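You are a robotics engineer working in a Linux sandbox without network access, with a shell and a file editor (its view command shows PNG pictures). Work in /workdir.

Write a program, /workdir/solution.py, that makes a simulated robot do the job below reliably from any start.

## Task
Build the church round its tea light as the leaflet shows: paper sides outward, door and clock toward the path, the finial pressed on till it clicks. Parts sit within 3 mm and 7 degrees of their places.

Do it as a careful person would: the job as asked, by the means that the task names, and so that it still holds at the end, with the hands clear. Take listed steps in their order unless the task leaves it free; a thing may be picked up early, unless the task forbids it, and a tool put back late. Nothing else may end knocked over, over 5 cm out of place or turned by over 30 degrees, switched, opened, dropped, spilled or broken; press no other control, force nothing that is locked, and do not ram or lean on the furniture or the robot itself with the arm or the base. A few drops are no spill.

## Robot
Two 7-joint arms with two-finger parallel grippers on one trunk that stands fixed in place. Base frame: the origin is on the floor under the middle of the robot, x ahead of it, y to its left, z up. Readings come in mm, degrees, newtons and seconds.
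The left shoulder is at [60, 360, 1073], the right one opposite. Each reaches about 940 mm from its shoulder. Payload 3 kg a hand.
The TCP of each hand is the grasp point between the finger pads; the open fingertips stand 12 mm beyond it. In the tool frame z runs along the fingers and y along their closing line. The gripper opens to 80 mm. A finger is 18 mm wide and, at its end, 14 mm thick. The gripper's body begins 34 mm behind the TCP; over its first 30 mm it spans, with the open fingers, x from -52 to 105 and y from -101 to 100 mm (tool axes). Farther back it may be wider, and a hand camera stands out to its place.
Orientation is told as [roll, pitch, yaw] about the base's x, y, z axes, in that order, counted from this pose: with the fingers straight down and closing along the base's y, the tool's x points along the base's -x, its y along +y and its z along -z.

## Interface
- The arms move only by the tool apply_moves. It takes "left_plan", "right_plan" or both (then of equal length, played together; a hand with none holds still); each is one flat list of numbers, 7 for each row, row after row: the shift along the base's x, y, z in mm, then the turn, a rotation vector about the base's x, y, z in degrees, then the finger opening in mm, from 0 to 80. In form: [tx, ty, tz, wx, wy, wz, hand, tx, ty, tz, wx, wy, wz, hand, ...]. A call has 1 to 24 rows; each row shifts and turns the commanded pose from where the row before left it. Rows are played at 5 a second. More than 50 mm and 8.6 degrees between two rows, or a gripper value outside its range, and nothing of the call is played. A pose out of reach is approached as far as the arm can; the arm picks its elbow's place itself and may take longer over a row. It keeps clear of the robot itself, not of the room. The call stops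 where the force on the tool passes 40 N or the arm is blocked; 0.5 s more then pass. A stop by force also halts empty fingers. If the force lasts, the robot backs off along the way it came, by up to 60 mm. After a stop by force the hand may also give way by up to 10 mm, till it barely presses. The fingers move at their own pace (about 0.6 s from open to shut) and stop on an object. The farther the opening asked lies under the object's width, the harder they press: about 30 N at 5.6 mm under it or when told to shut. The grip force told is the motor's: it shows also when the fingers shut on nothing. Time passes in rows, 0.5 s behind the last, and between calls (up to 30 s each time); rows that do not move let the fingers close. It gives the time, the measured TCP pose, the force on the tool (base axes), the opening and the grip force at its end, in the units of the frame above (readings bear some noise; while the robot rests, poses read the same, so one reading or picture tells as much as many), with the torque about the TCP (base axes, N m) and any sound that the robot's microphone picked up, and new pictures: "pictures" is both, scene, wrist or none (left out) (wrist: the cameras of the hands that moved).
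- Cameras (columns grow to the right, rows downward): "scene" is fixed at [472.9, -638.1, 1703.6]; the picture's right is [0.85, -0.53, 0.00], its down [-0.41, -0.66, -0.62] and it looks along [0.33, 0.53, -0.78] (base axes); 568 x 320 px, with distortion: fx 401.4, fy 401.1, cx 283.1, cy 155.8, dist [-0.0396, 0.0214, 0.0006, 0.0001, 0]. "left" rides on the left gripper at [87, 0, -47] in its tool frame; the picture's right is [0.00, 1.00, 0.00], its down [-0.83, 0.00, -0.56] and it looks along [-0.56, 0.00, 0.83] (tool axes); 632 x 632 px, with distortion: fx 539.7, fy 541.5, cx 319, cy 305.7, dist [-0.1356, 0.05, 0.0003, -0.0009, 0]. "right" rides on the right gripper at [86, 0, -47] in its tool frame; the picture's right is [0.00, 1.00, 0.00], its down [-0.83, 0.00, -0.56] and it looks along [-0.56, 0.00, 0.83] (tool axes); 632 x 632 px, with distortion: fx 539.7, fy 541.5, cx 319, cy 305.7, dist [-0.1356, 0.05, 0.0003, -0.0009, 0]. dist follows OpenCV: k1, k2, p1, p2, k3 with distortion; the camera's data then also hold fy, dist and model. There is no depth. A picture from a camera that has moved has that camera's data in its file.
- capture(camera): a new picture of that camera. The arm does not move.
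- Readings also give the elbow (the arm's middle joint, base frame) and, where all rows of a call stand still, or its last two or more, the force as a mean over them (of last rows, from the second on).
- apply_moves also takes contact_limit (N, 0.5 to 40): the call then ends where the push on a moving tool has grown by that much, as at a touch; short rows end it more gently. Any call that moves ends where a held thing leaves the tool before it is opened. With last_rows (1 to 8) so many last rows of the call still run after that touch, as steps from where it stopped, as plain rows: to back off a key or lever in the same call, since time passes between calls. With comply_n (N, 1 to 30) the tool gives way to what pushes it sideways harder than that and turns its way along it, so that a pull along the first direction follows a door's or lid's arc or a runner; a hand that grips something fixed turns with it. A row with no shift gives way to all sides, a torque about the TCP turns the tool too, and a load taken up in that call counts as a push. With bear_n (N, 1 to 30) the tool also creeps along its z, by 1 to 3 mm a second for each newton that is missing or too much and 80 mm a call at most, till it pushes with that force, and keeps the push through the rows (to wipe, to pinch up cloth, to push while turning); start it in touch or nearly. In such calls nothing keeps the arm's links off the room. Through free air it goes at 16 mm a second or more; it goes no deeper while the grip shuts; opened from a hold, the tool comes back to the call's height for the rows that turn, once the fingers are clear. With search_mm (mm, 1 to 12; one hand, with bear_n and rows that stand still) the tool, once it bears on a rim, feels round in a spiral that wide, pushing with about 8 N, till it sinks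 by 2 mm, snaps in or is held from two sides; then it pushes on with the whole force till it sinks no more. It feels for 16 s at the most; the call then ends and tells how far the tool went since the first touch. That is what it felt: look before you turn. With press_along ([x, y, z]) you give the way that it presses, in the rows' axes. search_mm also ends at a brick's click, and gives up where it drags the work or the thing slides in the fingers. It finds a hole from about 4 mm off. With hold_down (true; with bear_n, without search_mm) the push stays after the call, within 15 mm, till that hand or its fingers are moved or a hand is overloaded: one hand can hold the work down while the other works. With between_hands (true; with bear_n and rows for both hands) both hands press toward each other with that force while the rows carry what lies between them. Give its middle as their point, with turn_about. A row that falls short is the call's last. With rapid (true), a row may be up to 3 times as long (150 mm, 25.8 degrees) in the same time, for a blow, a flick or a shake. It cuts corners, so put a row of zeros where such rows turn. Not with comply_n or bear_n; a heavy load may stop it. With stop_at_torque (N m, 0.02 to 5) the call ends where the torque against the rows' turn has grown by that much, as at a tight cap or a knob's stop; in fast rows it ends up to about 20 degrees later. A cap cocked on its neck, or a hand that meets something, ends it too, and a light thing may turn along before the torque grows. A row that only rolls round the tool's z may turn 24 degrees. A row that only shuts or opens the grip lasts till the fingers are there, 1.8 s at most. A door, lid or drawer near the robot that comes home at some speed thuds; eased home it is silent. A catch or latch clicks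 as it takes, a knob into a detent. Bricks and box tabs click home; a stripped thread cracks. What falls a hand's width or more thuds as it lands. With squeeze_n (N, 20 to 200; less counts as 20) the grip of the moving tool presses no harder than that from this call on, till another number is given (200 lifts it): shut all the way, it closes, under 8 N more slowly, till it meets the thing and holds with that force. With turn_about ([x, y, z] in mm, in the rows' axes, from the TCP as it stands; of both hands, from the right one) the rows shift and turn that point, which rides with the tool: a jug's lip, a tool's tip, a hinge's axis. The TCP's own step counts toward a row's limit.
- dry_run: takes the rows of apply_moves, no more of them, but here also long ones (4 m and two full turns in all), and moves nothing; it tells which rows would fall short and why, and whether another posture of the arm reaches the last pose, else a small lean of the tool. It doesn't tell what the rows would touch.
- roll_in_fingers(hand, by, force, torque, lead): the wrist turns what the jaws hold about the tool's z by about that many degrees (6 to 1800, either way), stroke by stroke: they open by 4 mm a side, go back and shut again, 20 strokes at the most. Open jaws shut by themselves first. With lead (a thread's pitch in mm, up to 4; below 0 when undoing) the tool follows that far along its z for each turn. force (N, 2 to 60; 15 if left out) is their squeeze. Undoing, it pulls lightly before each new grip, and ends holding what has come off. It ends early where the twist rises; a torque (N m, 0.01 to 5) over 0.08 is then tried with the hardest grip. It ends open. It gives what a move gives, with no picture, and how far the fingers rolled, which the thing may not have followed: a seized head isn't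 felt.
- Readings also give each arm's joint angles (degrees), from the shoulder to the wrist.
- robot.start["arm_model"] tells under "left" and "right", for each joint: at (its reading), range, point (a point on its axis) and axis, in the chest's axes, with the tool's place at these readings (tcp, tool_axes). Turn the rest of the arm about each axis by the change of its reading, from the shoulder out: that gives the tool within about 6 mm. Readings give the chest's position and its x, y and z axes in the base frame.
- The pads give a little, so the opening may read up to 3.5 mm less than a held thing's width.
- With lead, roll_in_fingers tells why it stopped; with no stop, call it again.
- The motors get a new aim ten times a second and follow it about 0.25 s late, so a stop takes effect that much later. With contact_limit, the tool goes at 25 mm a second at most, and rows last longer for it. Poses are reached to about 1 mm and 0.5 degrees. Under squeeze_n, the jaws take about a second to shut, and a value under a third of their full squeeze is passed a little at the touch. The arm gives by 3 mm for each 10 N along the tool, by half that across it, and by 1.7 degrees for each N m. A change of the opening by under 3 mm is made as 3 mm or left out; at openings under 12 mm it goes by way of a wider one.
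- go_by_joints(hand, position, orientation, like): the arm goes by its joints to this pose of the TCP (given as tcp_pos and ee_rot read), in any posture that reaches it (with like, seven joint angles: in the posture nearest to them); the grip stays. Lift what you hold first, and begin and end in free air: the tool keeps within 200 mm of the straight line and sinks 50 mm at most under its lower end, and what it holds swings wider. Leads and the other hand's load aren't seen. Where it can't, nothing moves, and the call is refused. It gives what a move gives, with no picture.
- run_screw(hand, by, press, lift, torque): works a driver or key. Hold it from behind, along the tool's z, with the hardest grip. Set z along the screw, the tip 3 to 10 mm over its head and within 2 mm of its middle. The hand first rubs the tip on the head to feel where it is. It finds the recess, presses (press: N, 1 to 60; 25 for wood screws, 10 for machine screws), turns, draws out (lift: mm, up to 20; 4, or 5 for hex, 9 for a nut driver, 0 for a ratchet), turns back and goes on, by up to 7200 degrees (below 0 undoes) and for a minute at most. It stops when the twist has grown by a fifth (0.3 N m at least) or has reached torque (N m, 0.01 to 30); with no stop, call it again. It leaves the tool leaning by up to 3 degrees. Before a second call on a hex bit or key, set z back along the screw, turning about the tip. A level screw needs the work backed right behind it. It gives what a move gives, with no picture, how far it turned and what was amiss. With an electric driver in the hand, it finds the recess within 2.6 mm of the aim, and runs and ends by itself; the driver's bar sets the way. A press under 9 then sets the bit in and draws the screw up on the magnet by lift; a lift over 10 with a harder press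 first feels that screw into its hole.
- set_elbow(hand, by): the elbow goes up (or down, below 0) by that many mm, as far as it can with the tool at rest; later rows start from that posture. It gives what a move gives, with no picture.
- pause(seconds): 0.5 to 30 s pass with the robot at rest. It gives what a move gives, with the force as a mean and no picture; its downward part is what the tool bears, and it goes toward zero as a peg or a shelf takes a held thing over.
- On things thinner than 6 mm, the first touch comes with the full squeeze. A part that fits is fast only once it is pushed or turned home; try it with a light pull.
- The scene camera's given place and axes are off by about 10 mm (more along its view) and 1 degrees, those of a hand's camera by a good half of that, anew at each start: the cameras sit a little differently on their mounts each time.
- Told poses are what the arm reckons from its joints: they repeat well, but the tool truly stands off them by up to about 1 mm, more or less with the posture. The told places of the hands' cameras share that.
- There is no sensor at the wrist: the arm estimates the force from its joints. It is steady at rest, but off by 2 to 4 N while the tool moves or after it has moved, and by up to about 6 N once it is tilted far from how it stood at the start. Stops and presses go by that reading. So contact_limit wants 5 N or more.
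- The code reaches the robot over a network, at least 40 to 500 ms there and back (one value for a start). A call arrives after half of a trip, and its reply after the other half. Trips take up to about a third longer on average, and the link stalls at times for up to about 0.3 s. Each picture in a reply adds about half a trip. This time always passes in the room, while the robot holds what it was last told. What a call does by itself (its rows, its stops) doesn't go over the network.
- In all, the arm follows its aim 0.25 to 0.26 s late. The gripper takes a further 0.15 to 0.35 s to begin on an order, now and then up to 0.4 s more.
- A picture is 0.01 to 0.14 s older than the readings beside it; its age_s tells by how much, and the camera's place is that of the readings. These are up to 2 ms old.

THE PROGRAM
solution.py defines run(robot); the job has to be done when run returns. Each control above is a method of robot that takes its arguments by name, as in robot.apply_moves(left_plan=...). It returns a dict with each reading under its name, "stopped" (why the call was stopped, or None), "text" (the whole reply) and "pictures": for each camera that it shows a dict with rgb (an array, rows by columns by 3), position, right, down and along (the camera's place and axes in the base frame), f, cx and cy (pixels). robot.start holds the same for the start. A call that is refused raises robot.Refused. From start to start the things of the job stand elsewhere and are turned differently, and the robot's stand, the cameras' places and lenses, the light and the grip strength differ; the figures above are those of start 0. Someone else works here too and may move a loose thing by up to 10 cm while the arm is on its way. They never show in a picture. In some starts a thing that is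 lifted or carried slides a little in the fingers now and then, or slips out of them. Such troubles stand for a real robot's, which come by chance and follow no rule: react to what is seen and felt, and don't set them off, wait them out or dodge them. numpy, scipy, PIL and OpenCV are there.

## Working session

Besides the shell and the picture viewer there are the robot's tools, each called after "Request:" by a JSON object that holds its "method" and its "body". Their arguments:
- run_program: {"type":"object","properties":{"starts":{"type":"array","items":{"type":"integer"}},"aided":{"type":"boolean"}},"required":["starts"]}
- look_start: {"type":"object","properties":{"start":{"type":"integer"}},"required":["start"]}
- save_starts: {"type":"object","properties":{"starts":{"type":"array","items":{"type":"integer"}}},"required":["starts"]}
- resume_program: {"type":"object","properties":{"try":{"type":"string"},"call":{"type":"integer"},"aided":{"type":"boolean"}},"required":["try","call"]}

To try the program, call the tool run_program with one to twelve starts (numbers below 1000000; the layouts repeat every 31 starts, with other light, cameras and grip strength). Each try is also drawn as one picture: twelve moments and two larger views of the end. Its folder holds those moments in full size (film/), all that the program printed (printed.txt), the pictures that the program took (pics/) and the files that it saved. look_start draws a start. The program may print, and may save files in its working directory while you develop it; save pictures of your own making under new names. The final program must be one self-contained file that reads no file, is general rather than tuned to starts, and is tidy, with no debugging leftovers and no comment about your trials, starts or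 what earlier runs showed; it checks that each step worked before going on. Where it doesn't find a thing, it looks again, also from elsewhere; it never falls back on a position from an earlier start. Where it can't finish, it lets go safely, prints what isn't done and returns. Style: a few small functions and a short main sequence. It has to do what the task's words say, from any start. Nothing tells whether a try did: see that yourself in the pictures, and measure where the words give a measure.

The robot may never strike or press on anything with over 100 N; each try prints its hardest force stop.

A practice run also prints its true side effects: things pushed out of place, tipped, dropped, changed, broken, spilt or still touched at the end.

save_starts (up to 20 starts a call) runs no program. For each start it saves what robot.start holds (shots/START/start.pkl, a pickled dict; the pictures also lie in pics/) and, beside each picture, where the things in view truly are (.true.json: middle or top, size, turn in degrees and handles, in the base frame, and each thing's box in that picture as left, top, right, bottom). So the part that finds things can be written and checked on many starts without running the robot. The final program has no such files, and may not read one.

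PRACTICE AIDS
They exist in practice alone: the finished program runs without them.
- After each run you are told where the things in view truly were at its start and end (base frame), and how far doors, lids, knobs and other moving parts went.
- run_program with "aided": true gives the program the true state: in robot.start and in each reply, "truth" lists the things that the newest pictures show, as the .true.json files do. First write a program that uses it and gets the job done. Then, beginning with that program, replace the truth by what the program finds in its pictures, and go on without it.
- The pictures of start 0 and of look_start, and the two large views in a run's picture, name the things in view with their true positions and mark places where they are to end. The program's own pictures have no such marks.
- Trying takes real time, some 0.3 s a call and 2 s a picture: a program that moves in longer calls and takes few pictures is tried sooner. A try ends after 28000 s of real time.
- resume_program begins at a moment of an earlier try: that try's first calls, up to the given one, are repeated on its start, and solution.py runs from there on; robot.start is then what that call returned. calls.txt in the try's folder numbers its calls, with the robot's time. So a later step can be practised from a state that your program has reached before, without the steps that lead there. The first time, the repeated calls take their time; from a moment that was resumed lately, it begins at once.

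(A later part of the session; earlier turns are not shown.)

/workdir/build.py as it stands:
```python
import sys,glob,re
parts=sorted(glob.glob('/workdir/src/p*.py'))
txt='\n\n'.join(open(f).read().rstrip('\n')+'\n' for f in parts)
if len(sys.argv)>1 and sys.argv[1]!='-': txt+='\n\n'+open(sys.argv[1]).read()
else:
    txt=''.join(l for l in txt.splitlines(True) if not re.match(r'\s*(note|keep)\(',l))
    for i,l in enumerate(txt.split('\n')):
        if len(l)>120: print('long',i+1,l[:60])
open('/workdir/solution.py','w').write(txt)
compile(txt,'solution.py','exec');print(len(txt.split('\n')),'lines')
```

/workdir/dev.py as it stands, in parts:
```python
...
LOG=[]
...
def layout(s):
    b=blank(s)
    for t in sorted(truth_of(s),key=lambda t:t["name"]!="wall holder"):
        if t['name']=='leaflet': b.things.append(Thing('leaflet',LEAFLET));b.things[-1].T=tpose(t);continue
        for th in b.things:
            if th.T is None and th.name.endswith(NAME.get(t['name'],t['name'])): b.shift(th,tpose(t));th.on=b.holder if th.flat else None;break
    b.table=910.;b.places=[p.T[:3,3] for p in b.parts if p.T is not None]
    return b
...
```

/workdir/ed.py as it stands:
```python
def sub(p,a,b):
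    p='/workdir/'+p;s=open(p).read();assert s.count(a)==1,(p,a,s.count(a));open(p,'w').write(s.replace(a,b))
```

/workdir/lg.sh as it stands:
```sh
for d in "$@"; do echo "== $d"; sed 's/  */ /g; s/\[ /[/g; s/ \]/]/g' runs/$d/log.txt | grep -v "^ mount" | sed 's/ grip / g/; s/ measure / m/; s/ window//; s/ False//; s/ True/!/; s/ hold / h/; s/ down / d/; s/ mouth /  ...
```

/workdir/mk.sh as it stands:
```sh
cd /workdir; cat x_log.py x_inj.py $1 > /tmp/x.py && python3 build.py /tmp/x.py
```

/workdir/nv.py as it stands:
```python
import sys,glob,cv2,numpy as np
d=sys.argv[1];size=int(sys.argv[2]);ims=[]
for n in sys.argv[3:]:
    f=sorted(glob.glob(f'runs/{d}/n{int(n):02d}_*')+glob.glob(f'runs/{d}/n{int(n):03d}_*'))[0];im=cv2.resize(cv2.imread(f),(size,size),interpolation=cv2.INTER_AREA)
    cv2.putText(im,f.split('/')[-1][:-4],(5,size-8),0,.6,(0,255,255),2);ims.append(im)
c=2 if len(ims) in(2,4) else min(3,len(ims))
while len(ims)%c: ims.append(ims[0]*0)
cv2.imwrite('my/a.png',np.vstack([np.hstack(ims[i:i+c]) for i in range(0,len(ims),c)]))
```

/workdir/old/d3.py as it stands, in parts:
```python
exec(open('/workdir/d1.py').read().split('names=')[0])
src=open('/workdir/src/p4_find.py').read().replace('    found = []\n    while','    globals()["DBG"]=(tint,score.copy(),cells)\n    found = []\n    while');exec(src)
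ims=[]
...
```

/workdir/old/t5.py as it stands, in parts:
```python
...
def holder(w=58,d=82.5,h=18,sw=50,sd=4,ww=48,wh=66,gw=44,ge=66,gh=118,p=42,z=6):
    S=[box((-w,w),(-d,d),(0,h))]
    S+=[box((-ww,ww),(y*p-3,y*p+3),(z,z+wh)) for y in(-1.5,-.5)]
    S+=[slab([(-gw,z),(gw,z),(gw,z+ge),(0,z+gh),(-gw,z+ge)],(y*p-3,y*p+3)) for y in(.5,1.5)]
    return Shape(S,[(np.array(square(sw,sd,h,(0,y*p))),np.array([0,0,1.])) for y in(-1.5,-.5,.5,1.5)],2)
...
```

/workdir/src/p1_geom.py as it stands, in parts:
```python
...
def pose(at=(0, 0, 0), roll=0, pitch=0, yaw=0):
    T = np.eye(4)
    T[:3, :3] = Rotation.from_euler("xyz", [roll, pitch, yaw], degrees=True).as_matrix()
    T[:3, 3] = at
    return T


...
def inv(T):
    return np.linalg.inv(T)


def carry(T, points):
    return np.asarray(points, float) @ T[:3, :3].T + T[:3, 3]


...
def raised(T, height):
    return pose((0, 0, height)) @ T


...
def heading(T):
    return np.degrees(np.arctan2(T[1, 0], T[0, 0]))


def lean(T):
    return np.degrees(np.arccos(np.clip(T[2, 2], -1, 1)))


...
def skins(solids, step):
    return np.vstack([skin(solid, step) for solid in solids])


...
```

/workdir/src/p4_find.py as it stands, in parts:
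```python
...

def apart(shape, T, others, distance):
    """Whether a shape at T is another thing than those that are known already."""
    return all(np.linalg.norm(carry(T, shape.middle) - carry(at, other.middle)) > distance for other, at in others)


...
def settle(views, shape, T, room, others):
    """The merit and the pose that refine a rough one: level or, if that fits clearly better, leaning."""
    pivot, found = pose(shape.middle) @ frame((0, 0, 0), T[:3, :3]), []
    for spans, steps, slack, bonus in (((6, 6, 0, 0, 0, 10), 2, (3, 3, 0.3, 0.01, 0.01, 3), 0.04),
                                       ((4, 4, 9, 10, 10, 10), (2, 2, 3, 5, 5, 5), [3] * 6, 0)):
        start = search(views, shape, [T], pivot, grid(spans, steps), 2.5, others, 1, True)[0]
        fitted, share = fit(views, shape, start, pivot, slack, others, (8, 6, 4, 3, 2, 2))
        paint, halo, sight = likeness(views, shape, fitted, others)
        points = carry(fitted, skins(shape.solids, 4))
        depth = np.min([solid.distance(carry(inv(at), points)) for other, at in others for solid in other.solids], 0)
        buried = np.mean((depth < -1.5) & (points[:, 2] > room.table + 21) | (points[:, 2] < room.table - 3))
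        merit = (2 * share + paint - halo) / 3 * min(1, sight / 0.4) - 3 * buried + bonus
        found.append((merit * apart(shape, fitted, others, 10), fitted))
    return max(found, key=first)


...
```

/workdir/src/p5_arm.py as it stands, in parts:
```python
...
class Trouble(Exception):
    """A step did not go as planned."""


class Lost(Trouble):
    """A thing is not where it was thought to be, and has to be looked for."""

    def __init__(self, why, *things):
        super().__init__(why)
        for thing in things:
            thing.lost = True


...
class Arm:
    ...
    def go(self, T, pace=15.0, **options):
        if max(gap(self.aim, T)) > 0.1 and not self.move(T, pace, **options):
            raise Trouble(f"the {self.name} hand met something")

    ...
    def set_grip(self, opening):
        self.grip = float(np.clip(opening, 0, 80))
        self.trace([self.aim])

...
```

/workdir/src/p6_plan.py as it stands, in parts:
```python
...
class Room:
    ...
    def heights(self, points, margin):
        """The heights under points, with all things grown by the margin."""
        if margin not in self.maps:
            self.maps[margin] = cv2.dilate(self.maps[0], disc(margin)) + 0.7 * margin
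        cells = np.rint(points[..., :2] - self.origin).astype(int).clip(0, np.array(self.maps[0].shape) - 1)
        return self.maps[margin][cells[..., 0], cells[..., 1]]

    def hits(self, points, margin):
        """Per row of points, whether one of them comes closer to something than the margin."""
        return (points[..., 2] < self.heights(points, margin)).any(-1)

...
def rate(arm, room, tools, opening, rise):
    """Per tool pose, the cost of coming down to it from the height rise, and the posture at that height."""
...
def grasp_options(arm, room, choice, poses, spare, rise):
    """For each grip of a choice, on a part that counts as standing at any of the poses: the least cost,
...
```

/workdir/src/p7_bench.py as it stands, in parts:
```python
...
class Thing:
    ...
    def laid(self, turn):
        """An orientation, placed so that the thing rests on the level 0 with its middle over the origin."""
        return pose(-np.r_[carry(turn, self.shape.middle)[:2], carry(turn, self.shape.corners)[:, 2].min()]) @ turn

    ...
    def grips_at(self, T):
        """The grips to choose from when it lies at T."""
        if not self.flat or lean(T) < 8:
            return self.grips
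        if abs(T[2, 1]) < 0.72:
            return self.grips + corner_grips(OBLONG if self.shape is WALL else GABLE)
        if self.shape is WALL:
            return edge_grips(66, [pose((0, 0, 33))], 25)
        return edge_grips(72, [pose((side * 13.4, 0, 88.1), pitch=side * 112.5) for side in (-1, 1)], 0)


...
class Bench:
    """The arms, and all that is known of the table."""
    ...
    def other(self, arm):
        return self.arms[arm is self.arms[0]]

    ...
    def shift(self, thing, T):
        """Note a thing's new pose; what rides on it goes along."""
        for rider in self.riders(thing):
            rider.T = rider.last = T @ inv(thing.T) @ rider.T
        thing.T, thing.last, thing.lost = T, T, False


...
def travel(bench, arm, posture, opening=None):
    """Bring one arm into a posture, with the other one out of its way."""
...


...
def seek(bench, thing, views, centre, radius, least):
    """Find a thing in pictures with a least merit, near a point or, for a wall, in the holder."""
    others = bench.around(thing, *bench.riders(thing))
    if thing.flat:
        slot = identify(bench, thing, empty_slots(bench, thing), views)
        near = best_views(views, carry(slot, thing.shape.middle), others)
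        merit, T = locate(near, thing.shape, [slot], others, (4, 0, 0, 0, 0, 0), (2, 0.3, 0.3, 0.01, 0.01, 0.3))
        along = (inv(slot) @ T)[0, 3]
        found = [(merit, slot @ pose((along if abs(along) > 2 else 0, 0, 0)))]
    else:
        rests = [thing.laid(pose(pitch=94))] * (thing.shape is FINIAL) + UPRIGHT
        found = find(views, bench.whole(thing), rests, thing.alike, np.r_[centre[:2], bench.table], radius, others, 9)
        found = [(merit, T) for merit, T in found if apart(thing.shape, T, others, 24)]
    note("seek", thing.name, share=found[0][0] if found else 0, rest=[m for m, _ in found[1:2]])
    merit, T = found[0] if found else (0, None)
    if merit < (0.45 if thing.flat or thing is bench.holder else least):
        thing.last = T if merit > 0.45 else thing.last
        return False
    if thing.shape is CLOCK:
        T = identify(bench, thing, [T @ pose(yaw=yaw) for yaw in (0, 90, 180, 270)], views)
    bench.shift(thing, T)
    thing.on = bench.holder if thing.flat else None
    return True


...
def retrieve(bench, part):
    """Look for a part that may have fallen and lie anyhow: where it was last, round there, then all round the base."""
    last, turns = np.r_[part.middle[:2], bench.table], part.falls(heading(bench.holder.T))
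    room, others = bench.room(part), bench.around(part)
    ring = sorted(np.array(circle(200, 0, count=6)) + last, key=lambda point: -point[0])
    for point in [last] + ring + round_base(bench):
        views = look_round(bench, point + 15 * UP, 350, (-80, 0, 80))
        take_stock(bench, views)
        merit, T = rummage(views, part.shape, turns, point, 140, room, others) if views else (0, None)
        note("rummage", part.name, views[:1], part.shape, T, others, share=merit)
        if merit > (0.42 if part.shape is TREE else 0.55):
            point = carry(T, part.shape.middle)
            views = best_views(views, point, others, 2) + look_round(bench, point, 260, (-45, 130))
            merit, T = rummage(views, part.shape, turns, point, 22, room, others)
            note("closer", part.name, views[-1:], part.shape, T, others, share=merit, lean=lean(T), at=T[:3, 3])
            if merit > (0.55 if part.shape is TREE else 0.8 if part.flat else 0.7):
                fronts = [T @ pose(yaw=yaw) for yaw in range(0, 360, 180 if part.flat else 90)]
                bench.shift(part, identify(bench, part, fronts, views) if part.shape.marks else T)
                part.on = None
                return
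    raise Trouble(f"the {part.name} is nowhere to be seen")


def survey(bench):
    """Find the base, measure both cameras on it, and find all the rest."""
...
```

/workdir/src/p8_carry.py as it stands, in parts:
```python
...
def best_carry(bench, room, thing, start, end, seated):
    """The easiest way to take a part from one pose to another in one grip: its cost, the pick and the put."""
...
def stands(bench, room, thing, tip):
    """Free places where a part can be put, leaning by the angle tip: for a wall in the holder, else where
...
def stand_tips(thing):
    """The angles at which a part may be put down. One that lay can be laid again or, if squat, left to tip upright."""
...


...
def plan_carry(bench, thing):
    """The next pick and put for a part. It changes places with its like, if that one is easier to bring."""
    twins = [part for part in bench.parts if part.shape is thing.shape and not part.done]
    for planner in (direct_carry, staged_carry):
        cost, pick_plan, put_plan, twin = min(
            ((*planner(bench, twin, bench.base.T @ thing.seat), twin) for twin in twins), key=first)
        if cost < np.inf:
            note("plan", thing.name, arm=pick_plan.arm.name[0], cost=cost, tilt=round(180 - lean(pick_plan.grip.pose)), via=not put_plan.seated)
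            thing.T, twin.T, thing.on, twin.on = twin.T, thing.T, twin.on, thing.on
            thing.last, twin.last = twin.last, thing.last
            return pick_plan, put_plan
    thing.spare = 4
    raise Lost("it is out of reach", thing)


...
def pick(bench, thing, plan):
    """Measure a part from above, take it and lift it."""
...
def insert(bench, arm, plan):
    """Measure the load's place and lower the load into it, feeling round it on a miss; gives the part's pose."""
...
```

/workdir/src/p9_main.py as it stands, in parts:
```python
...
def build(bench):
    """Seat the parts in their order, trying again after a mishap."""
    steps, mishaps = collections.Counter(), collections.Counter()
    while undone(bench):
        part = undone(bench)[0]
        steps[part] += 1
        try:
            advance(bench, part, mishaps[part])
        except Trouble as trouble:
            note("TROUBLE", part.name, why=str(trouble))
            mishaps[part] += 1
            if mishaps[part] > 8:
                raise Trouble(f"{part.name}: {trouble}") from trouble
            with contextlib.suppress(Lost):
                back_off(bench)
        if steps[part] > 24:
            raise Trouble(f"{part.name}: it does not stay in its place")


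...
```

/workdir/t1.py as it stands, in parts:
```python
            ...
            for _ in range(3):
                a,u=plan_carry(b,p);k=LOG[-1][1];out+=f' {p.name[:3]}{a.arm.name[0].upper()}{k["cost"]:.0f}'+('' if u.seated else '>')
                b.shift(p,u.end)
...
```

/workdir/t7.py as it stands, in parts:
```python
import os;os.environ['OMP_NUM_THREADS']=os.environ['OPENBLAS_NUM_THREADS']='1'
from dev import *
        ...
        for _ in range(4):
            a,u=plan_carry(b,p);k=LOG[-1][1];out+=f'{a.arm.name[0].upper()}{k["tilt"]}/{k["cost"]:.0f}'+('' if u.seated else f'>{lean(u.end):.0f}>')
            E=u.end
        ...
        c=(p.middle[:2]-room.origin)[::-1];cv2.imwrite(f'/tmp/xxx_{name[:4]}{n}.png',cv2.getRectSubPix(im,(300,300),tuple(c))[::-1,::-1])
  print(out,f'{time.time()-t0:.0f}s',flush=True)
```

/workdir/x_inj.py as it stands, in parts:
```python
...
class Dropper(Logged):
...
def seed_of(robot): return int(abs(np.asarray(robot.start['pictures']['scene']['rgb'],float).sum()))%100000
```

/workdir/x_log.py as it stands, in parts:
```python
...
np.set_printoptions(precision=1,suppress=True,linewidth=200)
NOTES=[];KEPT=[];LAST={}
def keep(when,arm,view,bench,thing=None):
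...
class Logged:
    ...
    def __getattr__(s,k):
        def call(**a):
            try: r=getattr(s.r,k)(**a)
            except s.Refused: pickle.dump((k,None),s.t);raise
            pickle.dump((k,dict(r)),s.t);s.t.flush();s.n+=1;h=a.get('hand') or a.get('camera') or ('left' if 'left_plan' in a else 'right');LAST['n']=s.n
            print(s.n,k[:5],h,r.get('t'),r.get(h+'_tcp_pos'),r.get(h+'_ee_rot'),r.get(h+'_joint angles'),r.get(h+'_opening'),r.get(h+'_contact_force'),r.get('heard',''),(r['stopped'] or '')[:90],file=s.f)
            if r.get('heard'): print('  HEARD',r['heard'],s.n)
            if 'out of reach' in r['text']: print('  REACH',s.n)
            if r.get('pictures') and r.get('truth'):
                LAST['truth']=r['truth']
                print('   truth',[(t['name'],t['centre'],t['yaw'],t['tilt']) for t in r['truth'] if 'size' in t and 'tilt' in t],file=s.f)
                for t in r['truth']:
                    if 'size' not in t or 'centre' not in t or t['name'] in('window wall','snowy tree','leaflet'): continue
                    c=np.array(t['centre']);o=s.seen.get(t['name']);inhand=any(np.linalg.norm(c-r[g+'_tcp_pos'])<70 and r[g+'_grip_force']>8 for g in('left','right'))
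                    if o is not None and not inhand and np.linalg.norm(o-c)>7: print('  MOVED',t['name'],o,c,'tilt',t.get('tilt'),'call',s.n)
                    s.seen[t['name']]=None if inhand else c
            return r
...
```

```bash
cd /workdir && sed -i 's/return edge_grips(72,/return edge_grips(71,/' src/p7_bench.py && cat dev.py | head -40 && cat > t8.py <<'E'
import os;os.environ['OMP_NUM_THREADS']=os.environ['OPENBLAS_NUM_THREADS']='1'
from dev import *
rng=np.random.default_rng(int(sys.argv[1]))
for name in sys.argv[3:]:
 for kind in ('flat','edge'):
  out=name+' '+kind+':';t0=time.time()
  for n in range(int(sys.argv[2])):
    s=int(rng.integers(31));b=layout(s)
    if b.holder.T is None or b.base.T is None: continue
    p=[q for q in b.parts if name in q.name][0]
    if p.T is None: continue
    for q in b.parts[:b.parts.index(p)]: b.shift(q,b.base.T@q.seat);q.done=True
    for q in b.parts:
        if q.T is None or (q.shape is p.shape and q is not p and not q.done): q.done=True
    room=b.room(p)
    while True:
        R=pose(roll=rng.choice([-90,90])) if kind=='flat' else pose(pitch=rng.choice(p.tips))
        T=pose(np.r_[p.T[:2,3]+rng.normal(0,70,2),910+18*(rng.random()<.3)],yaw=rng.uniform(0,360))@p.laid(R)
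        if not room.hits(carry(raised(T,2),skins(p.shape.solids,4))[None],1)[0] and (carry(T,p.shape.corners)[:,2].min()<915 or room.heights(carry(T,p.shape.middle),0)>920): break
    b.shift(p,T);p.on=None;out+=f' {s}'+'h'*int(carry(T,p.shape.corners)[:,2].min()>915)+f'({lean(T):.0f})'*(kind=='edge')
    try:
        for _ in range(4):
            a,u=plan_carry(b,p);k=LOG[-1][1];out+=f'{a.arm.name[0].upper()}{k["cost"]:.0f}'+('' if u.seated else f'>{lean(u.end):.0f}>')
            b.shift(p,u.end)
            if u.seated: break
    except Trouble as e:
        out+='XXX'+str([int((grasp_options(a,room,p.grips_at(p.T),p.T@p.turns,p.spare,65)[0]<99).sum()) for a in b.arms]).replace(' ','')
  print(out,f'{time.time()-t0:.0f}s',flush=True)
E
python3 build.py x_log.py; (timeout 560 python3 t8.py 1 10 "first window" > /tmp/o1 2>&1 & timeout 560 python3 t8.py 2 10 "red door" > /tmp/o2 2>&1; wait); cat /tmp/o1 /tmp/o2
```

```text
import pickle,glob,json,sys,time
import numpy as np, cv2
for f in sorted(glob.glob('/workdir/src/p*.py')): exec(open(f).read(),globals())
np.set_printoptions(precision=2,suppress=True,linewidth=180)
LOG=[]
def note(*a,**k): LOG.append((a[:2],k))
def keep(*a,**k): pass
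class R: pass
NAME={'battery tea light':'tea light','church roof':'roof','snowy tree':'tree','church base':'base'}
def tpose(t):
    if t['name']=='finial' and t['tilt']>20: return pose(list(t['centre'][:2])+[919],pitch=t['tilt'],yaw=t['yaw'])@pose((0,0,-15))
    T=pose(list(t['centre'][:2])+[t['foot_top_z'][0]],yaw=t['yaw'])
    return T@pose((0,-96,0)) if t['name']=='leaflet' else T
def truth_of(s):
    out=[]
    for f in glob.glob(f'/workdir/shots/{s%31}/pics/*.true.json'):
        d=json.load(open(f));d=d if isinstance(d,list) else d['things']
        out+=[t for t in d if 'size' in t and 'yaw' in t and not any(o['name']==t['name'] and o['centre']==t['centre'] for o in out)]
    return out
def blank(s):
    r=R();r.start=pickle.load(open(f'/workdir/shots/{s%31}/start.pkl','rb'));b=Bench(r)
    for a in b.arms: a.calibrated=not(s%31==19 and a.name=='left')
    return b
def layout(s):
    b=blank(s)
    for t in sorted(truth_of(s),key=lambda t:t["name"]!="wall holder"):
        if t['name']=='leaflet': b.things.append(Thing('leaflet',LEAFLET));b.things[-1].T=tpose(t);continue
        for th in b.things:
            if th.T is None and th.name.endswith(NAME.get(t['name'],t['name'])): b.shift(th,tpose(t));th.on=b.holder if th.flat else None;break
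    b.table=910.;b.places=[p.T[:3,3] for p in b.parts if p.T is not None]
    return b
def restore(s,k):
    b=blank(s)
    for t,(n,T) in zip(b.things,k['things']):
        if T is not None: b.shift(t,T)
    b.table=b.base.T[2,3]
    for t in b.parts:
        if t.T is not None: t.on=b.base if gap(t.T,b.base.T@t.seat)[0]<8 else b.holder if t.flat else None
    return b
def kview(k,fingers=True):
1923 lines
first window flat: 14hXXX[4,3] 3R4>90>L1 22L6>90>L1 11XXX[0,5] 5XXX[5,3] 29L6>90>L1 3XXX[0,1] 18L5>90>L2 2R3>90>L1 11s
first window edge: 10(180)L5>90>R1 7(180)XXX[0,5] 18(180)R3>90>L2 17(180)L2>90>L1 11(90)L4 4(180)L4>90>L1 29h(90)R4>0>L1 9s
red door flat: 25hR6>0>L0 25hR5>0>L0 9hR5>0>L0 5L6>0>L0 30hL5>0>L0 28hL5>0>L0 4hXXX[0,12] 13hXXX[2,12] 21XXX[0,1] 29hR7>0>L0 36s
red door edge: 9h(90)L3>90>L2 14(135)L3>90>L2 16(135)L4>90>R3 11(90)L4 7h(135)L3>90>L2 24h(90)L1 27(90)L3 5(135)L3>90>L2 10s
```

```bash
cd /workdir && cat > x_wall.py <<'E'
def topple(bench,part,rng):
    a,u=plan_carry(bench,part);pick(bench,part,a);arm=a.arm;room=bench.room();c=bench.holder.T[:3,3]
    for _ in range(3000):
        p=c+np.r_[rng.uniform(-200,200,2),0];q=carry(inv(bench.base.T),p)
        if q[1]<-40 or (q[0]<-260 and q[1]<90): continue
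        T=pose(p,yaw=rng.uniform(0,360))@pose((0,0,4),roll=rng.choice([-25,25]))
        F=pose(p,yaw=heading(T))@pose((0,0,4),roll=90*np.sign(T[2,1]))
        if room.hits(carry(F,skins(part.shape.solids,6))[None]+[0,0,10],15)[0]: continue
        cost,post=rate(arm,room,(T@inv(arm.hold))[None],40,40)
        if cost[0]<6: break
    else: raise Trouble('no place')
    travel(bench,arm,post[0]);arm.go(T@inv(arm.hold),5);arm.load=None;arm.set_grip(40);arm.go(arm.aim@pose((0,0,-45)),10);arm.set_grip(80)
    part.last=T;part.lost=True;print('  INJECT at',p)
def run(robot):
    rng=np.random.default_rng(seed_of(robot));t0=time.process_time();bench=Bench(Dropper(robot))
    try:
        survey(bench);parts=bench.parts
        for p in parts[:1]+parts[5:]: p.done=True
        bench.clicked=True
        for p in parts[1:5]: p.done=True
        for p in parts[1:5]:
            p.done=False
            try:
                topple(bench,p,rng);build(bench)
            except Trouble as e:
                print('Not done',e);p.done=True;p.lost=False
                if any(a.load for a in bench.arms): break
    except Exception: print('CRASH',traceback.format_exc()[-700:])
    print('cpu',round(time.process_time()-t0))
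    pickle.dump(KEPT,open('kept.pkl','wb'))
E
sh mk.sh x_wall.py
```

```text
1994 lines
```

Request:
{"method": "run_program", "body": {"starts": [0], "aided": true}}

```text
start 0: the program ran to its end; ended at 14148 s after 4047 calls; force stops 0; side effects: none; picture: runs/032_start0/film.png
truly, at the start (base frame, mm): church base middle [652.0, -32.0, 951.0], turned -90.0 degrees; battery tea light middle [562.0, -196.0, 928.0], turned 26.0 degrees; window wall middle [598.0, 233.0, 949.0], turned -115.0 degrees; window wall middle [636.0, 215.0, 949.0], turned -115.0 degrees; red door gable middle [674.0, 197.0, 975.0], turned -115.0 degrees; blue window gable middle [712.0, 180.0, 975.0], turned -115.0 degrees; church roof middle [705.0, -244.0, 955.0], turned -90.0 degrees; clock block middle [767.0, -363.0, 929.0], turned 34.0 degrees; belfry middle [632.0, -359.0, 934.0], turned 50.0 degrees; spire middle [896.0, -335.0, 941.0], turned -126.0 degrees; snowy tree middle [682.0, 354.0, 957.0], turned 13.0 degrees; snowy tree middle [753.0, 300.0, 957.0], turned 166.0 degrees; finial middle [818.0, -332.0, 919.0], turned -25.0 degrees; wall holder middle [655.0, 206.0, 919.0], turned -115.0 degrees; leaflet middle [1005.0, -51.0, 1043.0], turned -84.0 degrees
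truly, at the end (base frame, mm): church base middle [652.0, -32.0, 951.0], turned -90.0 degrees; battery tea light middle [562.0, -196.0, 928.0], turned 26.0 degrees; window wall middle [810.0, 64.0, 913.0], turned -179.0 degrees; window wall middle [815.0, 419.0, 913.0], turned 19.0 degrees; red door gable middle [792.0, 155.0, 913.0], turned -39.0 degrees; blue window gable middle [837.0, 383.0, 918.0], turned -3.0 degrees; church roof middle [705.0, -244.0, 955.0], turned -90.0 degrees; clock block middle [767.0, -363.0, 929.0], turned 34.0 degrees; belfry middle [632.0, -359.0, 934.0], turned 50.0 degrees; spire middle [896.0, -335.0, 941.0], turned -126.0 degrees; snowy tree middle [682.0, 354.0, 957.0], turned 13.0 degrees; snowy tree middle [753.0, 300.0, 957.0], turned 166.0 degrees; finial middle [818.0, -332.0, 919.0], turned -25.0 degrees; wall holder middle [655.0, 206.0, 919.0], turned -115.0 degrees; leaflet middle [1005.0, -51.0, 1043.0], turned -84.0 degrees; house ornament middle [551.0, 354.0, 919.0], turned -40.0 degrees
truly, parts that move: red mailer front wall turns from 90 (shut) to 0 (open) degrees: 0 at the start, 0 to 0 on the way, 0 at the end; red mailer right front ear turns from 90 (shut) to 0 (open) degrees: -0 at the start, -0 to -0 on the way, -0 at the end; red mailer right inner wall turns from 90 (shut) to 0 (open) degrees: 0 at the start, 0 to 0 on the way, 0 at the end; red mailer right lid wing turns from 90 (shut) to 0 (open) degrees: 0 at the start, 0 to 0 on the way, 0 at the end; red mailer right back ear turns from 90 (shut) to 0 (open) degrees: 0 at the start, 0 to 0 on the way, 0 at the end; red mailer lid turns from 90 (shut) to 0 (open) degrees: -0 at the start, -0 to -0 on the way, -0 at the end; red mailer right wall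 top turns from 90 (shut) to 0 (open) degrees: 0 at the start, 0 to 0 on the way, 0 at the end; red mailer right outer wall turns from 90 (shut) to 0 (open) degrees: -0 at the start, -0 to -0 on the way, -0 at the end
```

```bash
cd /workdir && sh lg.sh 032_start0 | cut -c1-700 | head -50
```

```text
== 032_start0
 leaflet .66 [859.1 479.6] 1 [.5 0. .5] | leaflet .59 [913.5 -62.7] .98 [.8 .3 .6] | leaflet .38 [526.2 -60.4] -.09 [.4 .2 .4] | leaflet .33 [1056.9 278.1] .95 [.2 0. .2] | leaflet .21 [445. 314.4] -.79 [.3 .2 .4] | leaflet .91 [907.7 -60.3] .98 [.8 0. .6] | leaflet .71 [877.1 489.8] 1 [.5 .1 .5] | leaflet .31 [524.4 47.4] -.22 [.4 .2 .4] | leaflet .22 [523. -215.9] -.28 [.2 .1 .5] | leaflet .16 [419.7 301.6] .88 [.2 .2 .7] |
first wall 57 l 2.58 30| 17 m0.95 .86 [.4 .1] | g5.5 | INJECT at [823.9 394.4 910.]| 18 rummage .79 | 19 closer .83 89.38 [803.6 450.3 913.3] |
TROUBLE first wall 111 it is out of reach| 20 rummage .8 | 21 closer .79 90.47 [825.4 387.8 913.5] | 22 rummage .44 | 23 rummage .42 | 24 rummage .52 | 25 rummage .41 | 26 rummage .72 | 27 closer .73 89.98 [665.6 190.3 925.1] | 28 rummage .35 | 29 rummage .32 | 30 rummage .75 | 31 closer .73 85.52 [665.3 190.6 923.3] | 32 rummage .42 | 33 rummage .52 | 34 rummage .21 | 35 rummage .8 | 36 closer .76 88.99 [803.4 450.3 913.3] | 37 rummage .38 | 38 rummage .7 | 39 closer .64 90 [635.2 204.8 925.9] |
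TROUBLE first wall 391 the first window wall is nowhere to be seen| 40 rummage .81 | 41 closer .75 89.22 [803.6 450.2 913.4] | 42 rummage .42 | 43 rummage .42 | 44 rummage .52 | 45 rummage .38 | 46 rummage .79 | 47 closer .63 77.76 [690.2 179.3 924.1] | 48 rummage .34 | 49 rummage .34 | 50 rummage .74 | 51 closer .73 90 [601.4 220.2 932.5] | 52 rummage .45 | 53 rummage .55 | 54 rummage .21 | 55 rummage .8 | 56 closer .76 88.94 [803.8 450.4 913.] | 57 rummage .39 | 58 rummage .69 | 59 closer .69 100.41 [634.1 210.4 930.2] |
TROUBLE first wall 663 the first window wall is nowhere to be seen| 60 rummage .8 | 61 closer .76 90.28 [825.3 387.7 913.6] | 62 rummage .41 | 63 rummage .43 | 64 rummage .53 | 65 rummage .41 | 66 rummage .73 | 67 closer .73 89.76 [602.9 219.6 928.6] | 68 rummage .37 | 69 rummage .34 | 70 rummage .74 | 71 closer .8 86.14 [665.7 190.4 924.1] | 72 rummage .43 | 73 rummage .65 | 74 closer .65 90 [733.4 178.8 931.7] | 75 rummage .23 | 76 rummage .8 | 77 closer .78 88.63 [825.5 387.3 913.3] | 78 rummage .41 | 79 rummage .72 | 80 closer .7 79.5 [573.7 233.9 918.1] |
TROUBLE first wall 948 the first window wall is nowhere to be seen| 81 rummage .81 | 82 closer .78 89.14 [803.6 450. 912.5] | 83 rummage .41 | 84 rummage .43 | 85 rummage .53 | 86 rummage .42 | 87 rummage .73 | 88 closer .75 91.12 [662.6 191.6 929.8] | 89 rummage .35 | 90 rummage .32 | 91 rummage .76 | 92 closer .78 109.54 [632.1 206. 932.4] | 93 rummage .42 | 94 rummage .54 | 95 rummage .21 | 96 rummage .8 | 97 closer .81 87.74 [825.4 387.3 913.1] |
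TROUBLE first wall 1187 it is out of reach| 98 rummage .86 | 99 closer .81 89.76 [825.6 387.6 913.5] |
TROUBLE first wall 1216 it is out of reach| 100 rummage .83 | 101 closer .76 90.25 [825.4 387.9 913.5] | 102 rummage .39 | 103 rummage .47 | 104 rummage .64 | 105 closer .45 90 [913.6 150.4 956.3] | 106 rummage .39 | 107 rummage .73 | 108 closer .76 89.87 [602.8 219.6 928.3] | 109 rummage .34 | 110 rummage .36 | 111 rummage .77 | 112 closer .64 88.64 [597.6 169. 921.5] | 113 rummage .44 | 114 rummage .51 | 115 rummage .23 | 116 rummage .79 | 117 closer .76 88.52 [804.2 450. 912.1] | 118 rummage .38 | 119 rummage .68 | 120 closer .65 83.56 [635.5 205.6 924.7] |
TROUBLE first wall 1505 the first window wall is nowhere to be seen| 121 rummage .81 | 122 closer .78 90.39 [803.4 450.1 913.5] | 123 rummage .45 | 124 rummage .42 | 125 rummage .54 | 126 rummage .38 | 127 rummage .84 | 128 closer .63 92.33 [694.5 176.3 926.6] | 129 rummage .35 | 130 rummage .32 | 131 rummage .76 | 132 closer .83 89.33 [674.1 208.3 925.] |
TROUBLE first wall 1671 it is out of reach| 133 rummage .76 | 134 closer .77 89.78 [605. 218.8 930.5] | 135 rummage .5 | 136 rummage .72 | 137 closer .71 88.93 [803.3 450.3 913.] | 138 rummage .64 | 139 closer .78 64.89 [728.1 166.3 912.3] | 140 rummage .41 | 141 rummage .53 | 142 rummage .54 | 143 rummage .33 | 144 rummage .76 | 145 closer .78 86.89 [665.4 190.4 925.] | 146 rummage .46 | 147 rummage .53 | 148 rummage .22 | 149 rummage .78 | 150 closer .77 88.82 [803.7 450.5 912.8] | 151 rummage .38 | 152 rummage .74 | 153 closer .66 90 [635.2 204.6 925.6] |
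TROUBLE first wall 1950 the first window wall is nowhere to be seen|
Not done first wall: the first window wall is nowhere to be seen|
second wall 1950 r 1.82 30| 154 m0.91 .5 [.7 .2] | g5.5 | INJECT at [811. 93.2 909.5]| 155 rummage .81 | 156 closer .76 89.5 [810.5 30.3 913.2] | 157 rummage .52 | 158 rummage .53 | 159 rummage .53 | 160 rummage .75 | 161 closer .84 90.4 [575.8 232.2 924.9] |
TROUBLE second wall 2083 it is out of reach| 162 rummage .76 | 163 closer .73 86.55 [597.5 222.7 924.8] | 164 rummage .7 | 165 closer .69 73.01 [687.7 179.9 913.4] | 166 rummage .82 | 167 closer .83 89.32 [803.5 450.1 913.1] |
TROUBLE second wall 2162 it is out of reach| 168 rummage .85 | 169 closer .75 89.16 [803.5 450.3 913.2] | 170 rummage .42 | 171 rummage .44 | 172 rummage .49 | 173 rummage .38 | 174 rummage .75 | 175 closer .86 90.26 [644.3 222.4 925.] |
TROUBLE second wall 2299 it is out of reach| 176 rummage .68 | 177 closer .68 91.51 [627. 228.5 927.1] | 178 rummage .57 | 179 closer .53 90 [697.1 183.4 932.9] | 180 rummage .8 | 181 closer .75 87.4 [825.5 387.3 912.9] | 182 rummage .84 | 183 closer .77 90.36 [810.7 30.6 913.6] | 184 rummage .41 | 185 rummage .56 | 186 closer .59 66.92 [591.8 173.3 924.6] | 187 rummage .42 | 188 rummage .38 | 189 rummage .78 | 190 closer .78 89.68 [599.2 168.6 926.4] | 191 rummage .43 | 192 rummage .53 | 193 rummage .22 | 194 rummage .74 | 195 closer .79 88.09 [825.6 387.3 912.8] | 196 rummage .42 | 197 rummage .73 | 198 closer .72 89.14 [599.6 168.5 926.] |
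TROUBLE second wall 2599 the second window wall is nowhere to be seen| 199 rummage .67 | 200 closer .72 100.09 [632.7 205.9 929.] | 201 rummage .5 | 202 rummage .8 | 203 closer .79 88.82 [803.6 450.3 912.8] | 204 rummage .78 | 205 closer .74 88.8 [809.7 97.2 913.] | 206 rummage .42 | 207 rummage .56 | 208 closer .74 89.72 [599.5 168.5 926.6] | 209 rummage .4 | 210 rummage .36 | 211 rummage .79 | 212 closer .77 89.33 [599.3 168.5 926.1] | 213 rummage .45 | 214 rummage .52 | 215 rummage .2 | 216 rummage .75 | 217 closer .76 88.84 [825.5 387.5 913.1] | 218 rummage .42 | 219 rummage .69 | 220 closer .72 96.97 [656.8 194.9 932.6] |
TROUBLE second wall 2895 the second window wall is nowhere to be seen| 221 rummage .67 | 222 closer .75 89.97 [598.9 168.5 925.2] | 223 rummage .53 | 224 rummage .8 | 225 closer .78 88.02 [825.5 387.3 913.2] | 226 rummage .78 | 227 closer .75 88.88 [809.8 97.1 913.3] | 228 rummage .43 | 229 rummage .59 | 230 closer .62 86.96 [620.8 231.5 927.1] | 231 rummage .4 | 232 rummage .34 | 233 rummage .77 | 234 closer .75 91.68 [627.1 228.4 927.] | 235 rummage .43 | 236 rummage .53 | 237 rummage .23 | 238 rummage .86 | 239 closer .73 88.84 [803.5 450.4 913.] | 240 rummage .39 | 241 rummage .84 | 242 closer .73 89.05 [599.5 168.5 926.] |
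TROUBLE second wall 3185 the second window wall is nowhere to be seen| 243 rummage .71 | 244 closer .8 90.5 [635.6 204.4 925.2] |
TROUBLE second wall 3213 it is out of reach| 245 rummage .84 | 246 closer .71 87.56 [600. 168.1 924.7] | 247 rummage .82 | 248 closer .69 90 [726. 161.7 932.4] | 249 rummage .82 | 250 closer .78 88.59 [825.4 387.5 913.1] | 251 rummage .76 | 252 closer .75 89.11 [809.6 97. 913.1] | 253 rummage .44 | 254 rummage .5 | 255 rummage .42 | 256 rummage .33 | 257 rummage .77 | 258 closer .75 89.48 [599.4 168.3 926.3] | 259 rummage .5 | 260 rummage .51 | 261 rummage .22 | 262 rummage .79 | 263 closer .78 88.11 [825.4 387.3 913.1] | 264 rummage .41 | 265 rummage .68 | 266 closer .7 89.13 [600. 168.4 925.8] |
TROUBLE second wall 3505 the second window wall is nowhere to be seen| 267 rummage .83 | 268 closer .86 90.54 [576. 232.3 924.6] |
TROUBLE second wall 3531 it is out of reach|
Not done second wall: it is out of reach|
blue gable 3531 l .05 | 269 m0.97 .85 [.7 .2] | g5.5 | INJECT at [838.6 318.9 909.9]| MOVED blue gable [712. 180. 975.] [837. 383. 918.] tilt 86 call 3562| 270 rummage .85 | 271 closer .87 86.16 [833.4 324.3 914.7] |
TROUBLE blue gable 3580 it is out of reach| 272 rummage .82 | 273 closer .82 85.92 [833.6 324.1 914.4] |
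TROUBLE blue gable 3604 it is out of reach| 274 rummage .82 | 275 closer .87 86.43 [833.6 324.2 915.] |
TROUBLE blue gable 3630 it is out of reach| 276 rummage .82 | 277 closer .83 86.09 [833.5 324.1 914.9] |
TROUBLE blue gable 3656 it is out of reach| 278 rummage .8 | 279 closer .87 85.9 [833.3 324.3 914.6] |
TROUBLE blue gable 3682 it is out of reach| 280 rummage .8 | 281 closer .82 86.14 [833.6 324.2 914.5] |
TROUBLE blue gable 3708 it is out of reach| 282 rummage .81 | 283 closer .83 85.91 [833.6 324.4 914.3] |
TROUBLE blue gable 3733 it is out of reach| 284 rummage .82 | 285 closer .87 86.1 [833.4 324.3 914.8] |
TROUBLE blue gable 3758 it is out of reach| 286 rummage .83 | 287 closer .87 86.01 [833.4 324.4 914.6] |
TROUBLE blue gable 3784 it is out of reach|
Not done blue gable: it is out of reach|
red door gable 3784 l  | 288 m1 .91 [.4 0.] | g5.5 | INJECT at [833.1 206.4 909.6]| MOVED red door gable [674. 197. 975.] [792. 155. 913.] tilt 90 call 3809| 289 rummage .89 | 290 closer .94 90 [829.7 201. 912.8] |
TROUBLE red door gable 3830 it is out of reach| 291 rummage .95 | 292 closer .95 90 [829.6 201.1 912.6] |
TROUBLE red door gable 3858 it is out of reach| 293 rummage .93 | 294 closer .94 90 [829.7 201.2 912.9] |
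TROUBLE red door gable 3885 it is out of reach| 295 rummage .93 | 296 closer .95 90 [829.9 201. 912.6] |
TROUBLE red door gable 3912 it is out of reach| 297 rummage .93 | 298 closer .96 90 [829.7 201.1 912.9] |
TROUBLE red door gable 3939 it is out of reach| 299 rummage .94 | 300 closer .97 90 [829.8 200.8 912.8] |
TROUBLE red door gable 3967 it is out of reach| 301 rummage .93 | 302 closer .96 90 [829.7 200.9 912.8] |
TROUBLE red door gable 3994 it is out of reach| 303 rummage .91 | 304 closer .97 90 [829.8 200.9 912.7] |
TROUBLE red door gable 4021 it is out of reach| 305 rummage .92 | 306 closer .93 90 [829.7 201.1 912.8] |
TROUBLE red door gable 4047 it is out of reach|
Not done red door gable: it is out of reach|
cpu 11968|
```

```bash
cd /workdir; python3 - <<'E'
from ed import sub
sub('x_log.py',"""        def call(**a):
""","""        def call(**a):
            if time.process_time()>LIMIT[0]: raise RuntimeError('cpu limit')
""")
sub('x_log.py',"NOTES=[];","LIMIT=[time.process_time()+520];NOTES=[];")
E
du -sh runs/032_start0; python3 nv.py 032_start0 400 19 21 156 161 271 290
```

```text
1.5G	runs/032_start0
```

View /workdir/my/a.png

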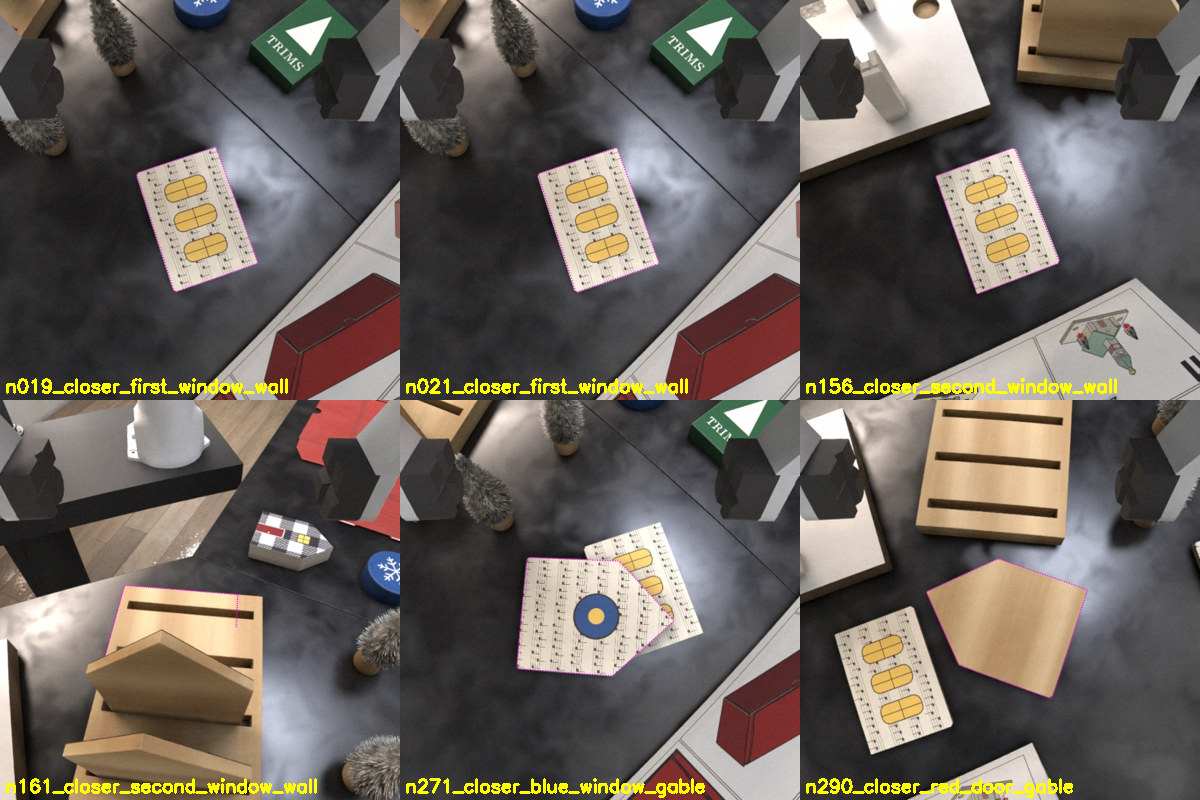

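```bash
cd /workdir && rm -rf runs/032_start0/pics runs/032_start0/tape.pkl runs/018* runs/019* runs/02[0-4]*; df -h . | tail -1; python3 - <<'E'
from ed import sub
sub('src/p4_find.py',"""        points = carry(fitted, skins(shape.solids, 4))
""","""        points = carry(fitted, np.vstack([shape.middle, skins(shape.solids, 4)]))
""")
sub('src/p4_find.py',"""        merit = (2 * share + paint - halo) / 3 * min(1, sight / 0.4) - 3 * buried + bonus
        found.append((merit * apart(shape, fitted, others, 10), fitted))
""","""        merit = (2 * share + paint - halo) / 3 * min(1, sight / 0.4) - 3 * buried + bonus
        found.append((merit * (depth[0] > 1), fitted))
""")
sub('src/p4_find.py','''def apart(shape, T, others, distance):
    """Whether a shape at T is another thing than those that are known already."""
    return all(np.linalg.norm(carry(T, shape.middle) - carry(at, other.middle)) > distance for other, at in others)
''','''def apart(shape, T, others):
    """Whether a shape at T is another thing than those that are known already."""
    return all(np.linalg.norm(carry(T, shape.middle) - carry(at, other.middle)) > 24 for other, at in others)
''')
sub('src/p7_bench.py',"apart(thing.shape, T, others, 24)","apart(thing.shape, T, others)")
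sub('src/p5_arm.py','''    """A step did not go as planned."""
''','''    """A step did not go as planned. The weight tells how much of the patience for a part that uses up."""

    def __init__(self, why, weight=1):
        super().__init__(why)
        self.weight = weight
''')
sub('src/p5_arm.py','''    def __init__(self, why, *things):
        super().__init__(why)''','''    def __init__(self, why, *things, weight=1):
        super().__init__(why, weight)''')
sub('src/p7_bench.py','''    raise Trouble(f"the {part.name} is nowhere to be seen")''','''    raise Trouble(f"the {part.name} is nowhere to be seen", weight=5)''')
sub('src/p8_carry.py','''raise Lost("it is out of reach", thing)''','''raise Lost("it is out of reach", thing, weight=3)''')
sub('src/p9_main.py','''            mishaps[part] += 1
            if mishaps[part] > 8:''','''            mishaps[part] += trouble.weight
            if mishaps[part] > 9:''')
E
cat > /tmp/a.py <<'E'
import sys;sys.path.insert(0,'/workdir')
from dev import *
for name,gone,at,yaw in(('first window',0,(815,419),19),('second window',1,(810,64),-179),('red door',3,(792,155),-39)):
  for roll in (90,-90):
    b=layout(0);p=[q for q in b.parts if name in q.name][0]
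    for q in b.parts[1:1+gone]: q.T=None;q.done=True
    T=pose((*at,910),yaw=yaw)@p.laid(pose(roll=roll));b.shift(p,T);room=b.room(p);ch=p.grips_at(T)
    print(name,roll,'picks',[np.round(np.sort(grasp_options(a,room,ch,T@p.turns,5,65)[0])[:3],1) for a in b.arms],[int((grasp_options(a,room,ch,T@p.turns,5,65)[0]<99).sum()) for a in b.arms])
    S=[s for tip in stand_tips(p) for s in stands(b,room,p,tip)]
    print('  puts',[[int((grasp_options(a,room,ch,s@p.turns,3.5,27)[0]<99).sum()) for a in b.arms] for s in S])
    print('  both',[round(best_carry(b,room,p,T,s,False)[0],1) for s in S]);print('  onward',[round(best_carry(b,room,p,s,b.base.T@p.seat,True)[0],1) for s in S])
E
python3 /tmp/a.py | sed 's/np.float64//g; s/array//g; s/, /,/g'
```

```text
/dev/vda        252G  6.3G   75G   8% /
first window 90 picks [([inf,inf,inf]),([0.7,0.7,inf])] [0,2]
  puts [[0,0],[0,0],[4,2],[4,2],[4,2],[4,2]]
  both [inf,inf,inf,inf,inf,inf]
  onward [(1.2),(1.8),inf,inf,(0.9),(1.0)]
first window -90 picks [([inf,inf,inf]),([0.7,0.7,inf])] [0,2]
  puts [[0,0],[0,0],[4,2],[4,2],[4,2],[4,2]]
  both [inf,inf,inf,inf,inf,inf]
  onward [(1.2),(1.8),inf,inf,(0.9),(1.0)]
second window 90 picks [([2.8,inf,inf]),([0.7,2.8,inf])] [1,2]
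  puts [[0,0],[0,0],[0,0],[0,0],[4,2],[4,2],[4,2],[4,2],[4,2],[4,2],[4,2],[4,2]]
  both [inf,inf,inf,inf,inf,(3.5),inf,(3.5),inf,inf,inf,inf]
  onward [(1.8),(1.2),(2.5),(2.6),(1.1),(0.9),(1.8),(0.9),(2.8),inf,inf,inf]
second window -90 picks [([2.8,inf,inf]),([0.7,2.8,inf])] [1,2]
  puts [[0,0],[0,0],[0,0],[0,0],[4,2],[4,2],[4,2],[4,2],[4,2],[4,2],[4,2],[4,2]]
  both [inf,inf,inf,inf,(3.5),inf,(3.5),inf,inf,inf,inf,inf]
  onward [(1.8),(1.2),(2.5),(2.6),(1.1),(0.9),(1.8),(0.9),(2.8),inf,inf,inf]
red door 90 picks [([inf,inf,inf]),([0.7,0.7,0.8])] [0,7]
  puts [[6,6],[6,6],[4,4],[4,4],[4,4],[4,4],[4,4],[4,4],[0,0],[0,0],[0,0],[0,0],[0,0],[0,0],[0,0],[0,0],[0,0],[0,0],[0,0],[0,0],[0,0],[0,0],[0,0],[0,0]]
  both [inf,inf,inf,inf,inf,inf,inf,inf,inf,inf,inf,inf,inf,inf,inf,inf,inf,inf,inf,inf,inf,inf,inf,inf]
  onward [(0.0),(0.0),(0.0),(0.0),(0.0),(0.0),(0.0),(0.0),inf,(1.4),inf,(1.4),inf,(2.0),inf,(2.0),(1.1),(2.3),(1.0),(2.3),(1.3),(2.8),(1.2),(3.7)]
red door -90 picks [([inf,inf,inf]),([0.7,0.7,0.8])] [0,9]
  puts [[6,6],[6,6],[4,4],[4,4],[4,4],[4,4],[4,4],[4,4],[0,0],[0,0],[0,0],[0,0],[0,0],[0,0],[0,0],[0,0],[0,0],[0,0],[0,0],[0,0],[0,0],[0,0],[0,0],[0,0]]
  both [inf,inf,inf,inf,inf,inf,inf,inf,inf,inf,inf,inf,inf,inf,inf,inf,inf,inf,inf,inf,inf,inf,inf,inf]
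  onward [(0.0),(0.0),(0.0),(0.0),(0.0),(0.0),(0.0),(0.0),inf,(1.4),inf,(1.4),inf,(2.0),inf,(2.0),(1.1),(2.3),(1.0),(2.3),(1.3),(2.8),(1.2),(3.7)]
```

```bash
cd /workdir && python3 build.py && cp -r src bak/src_033
```

```text
1843 lines
```

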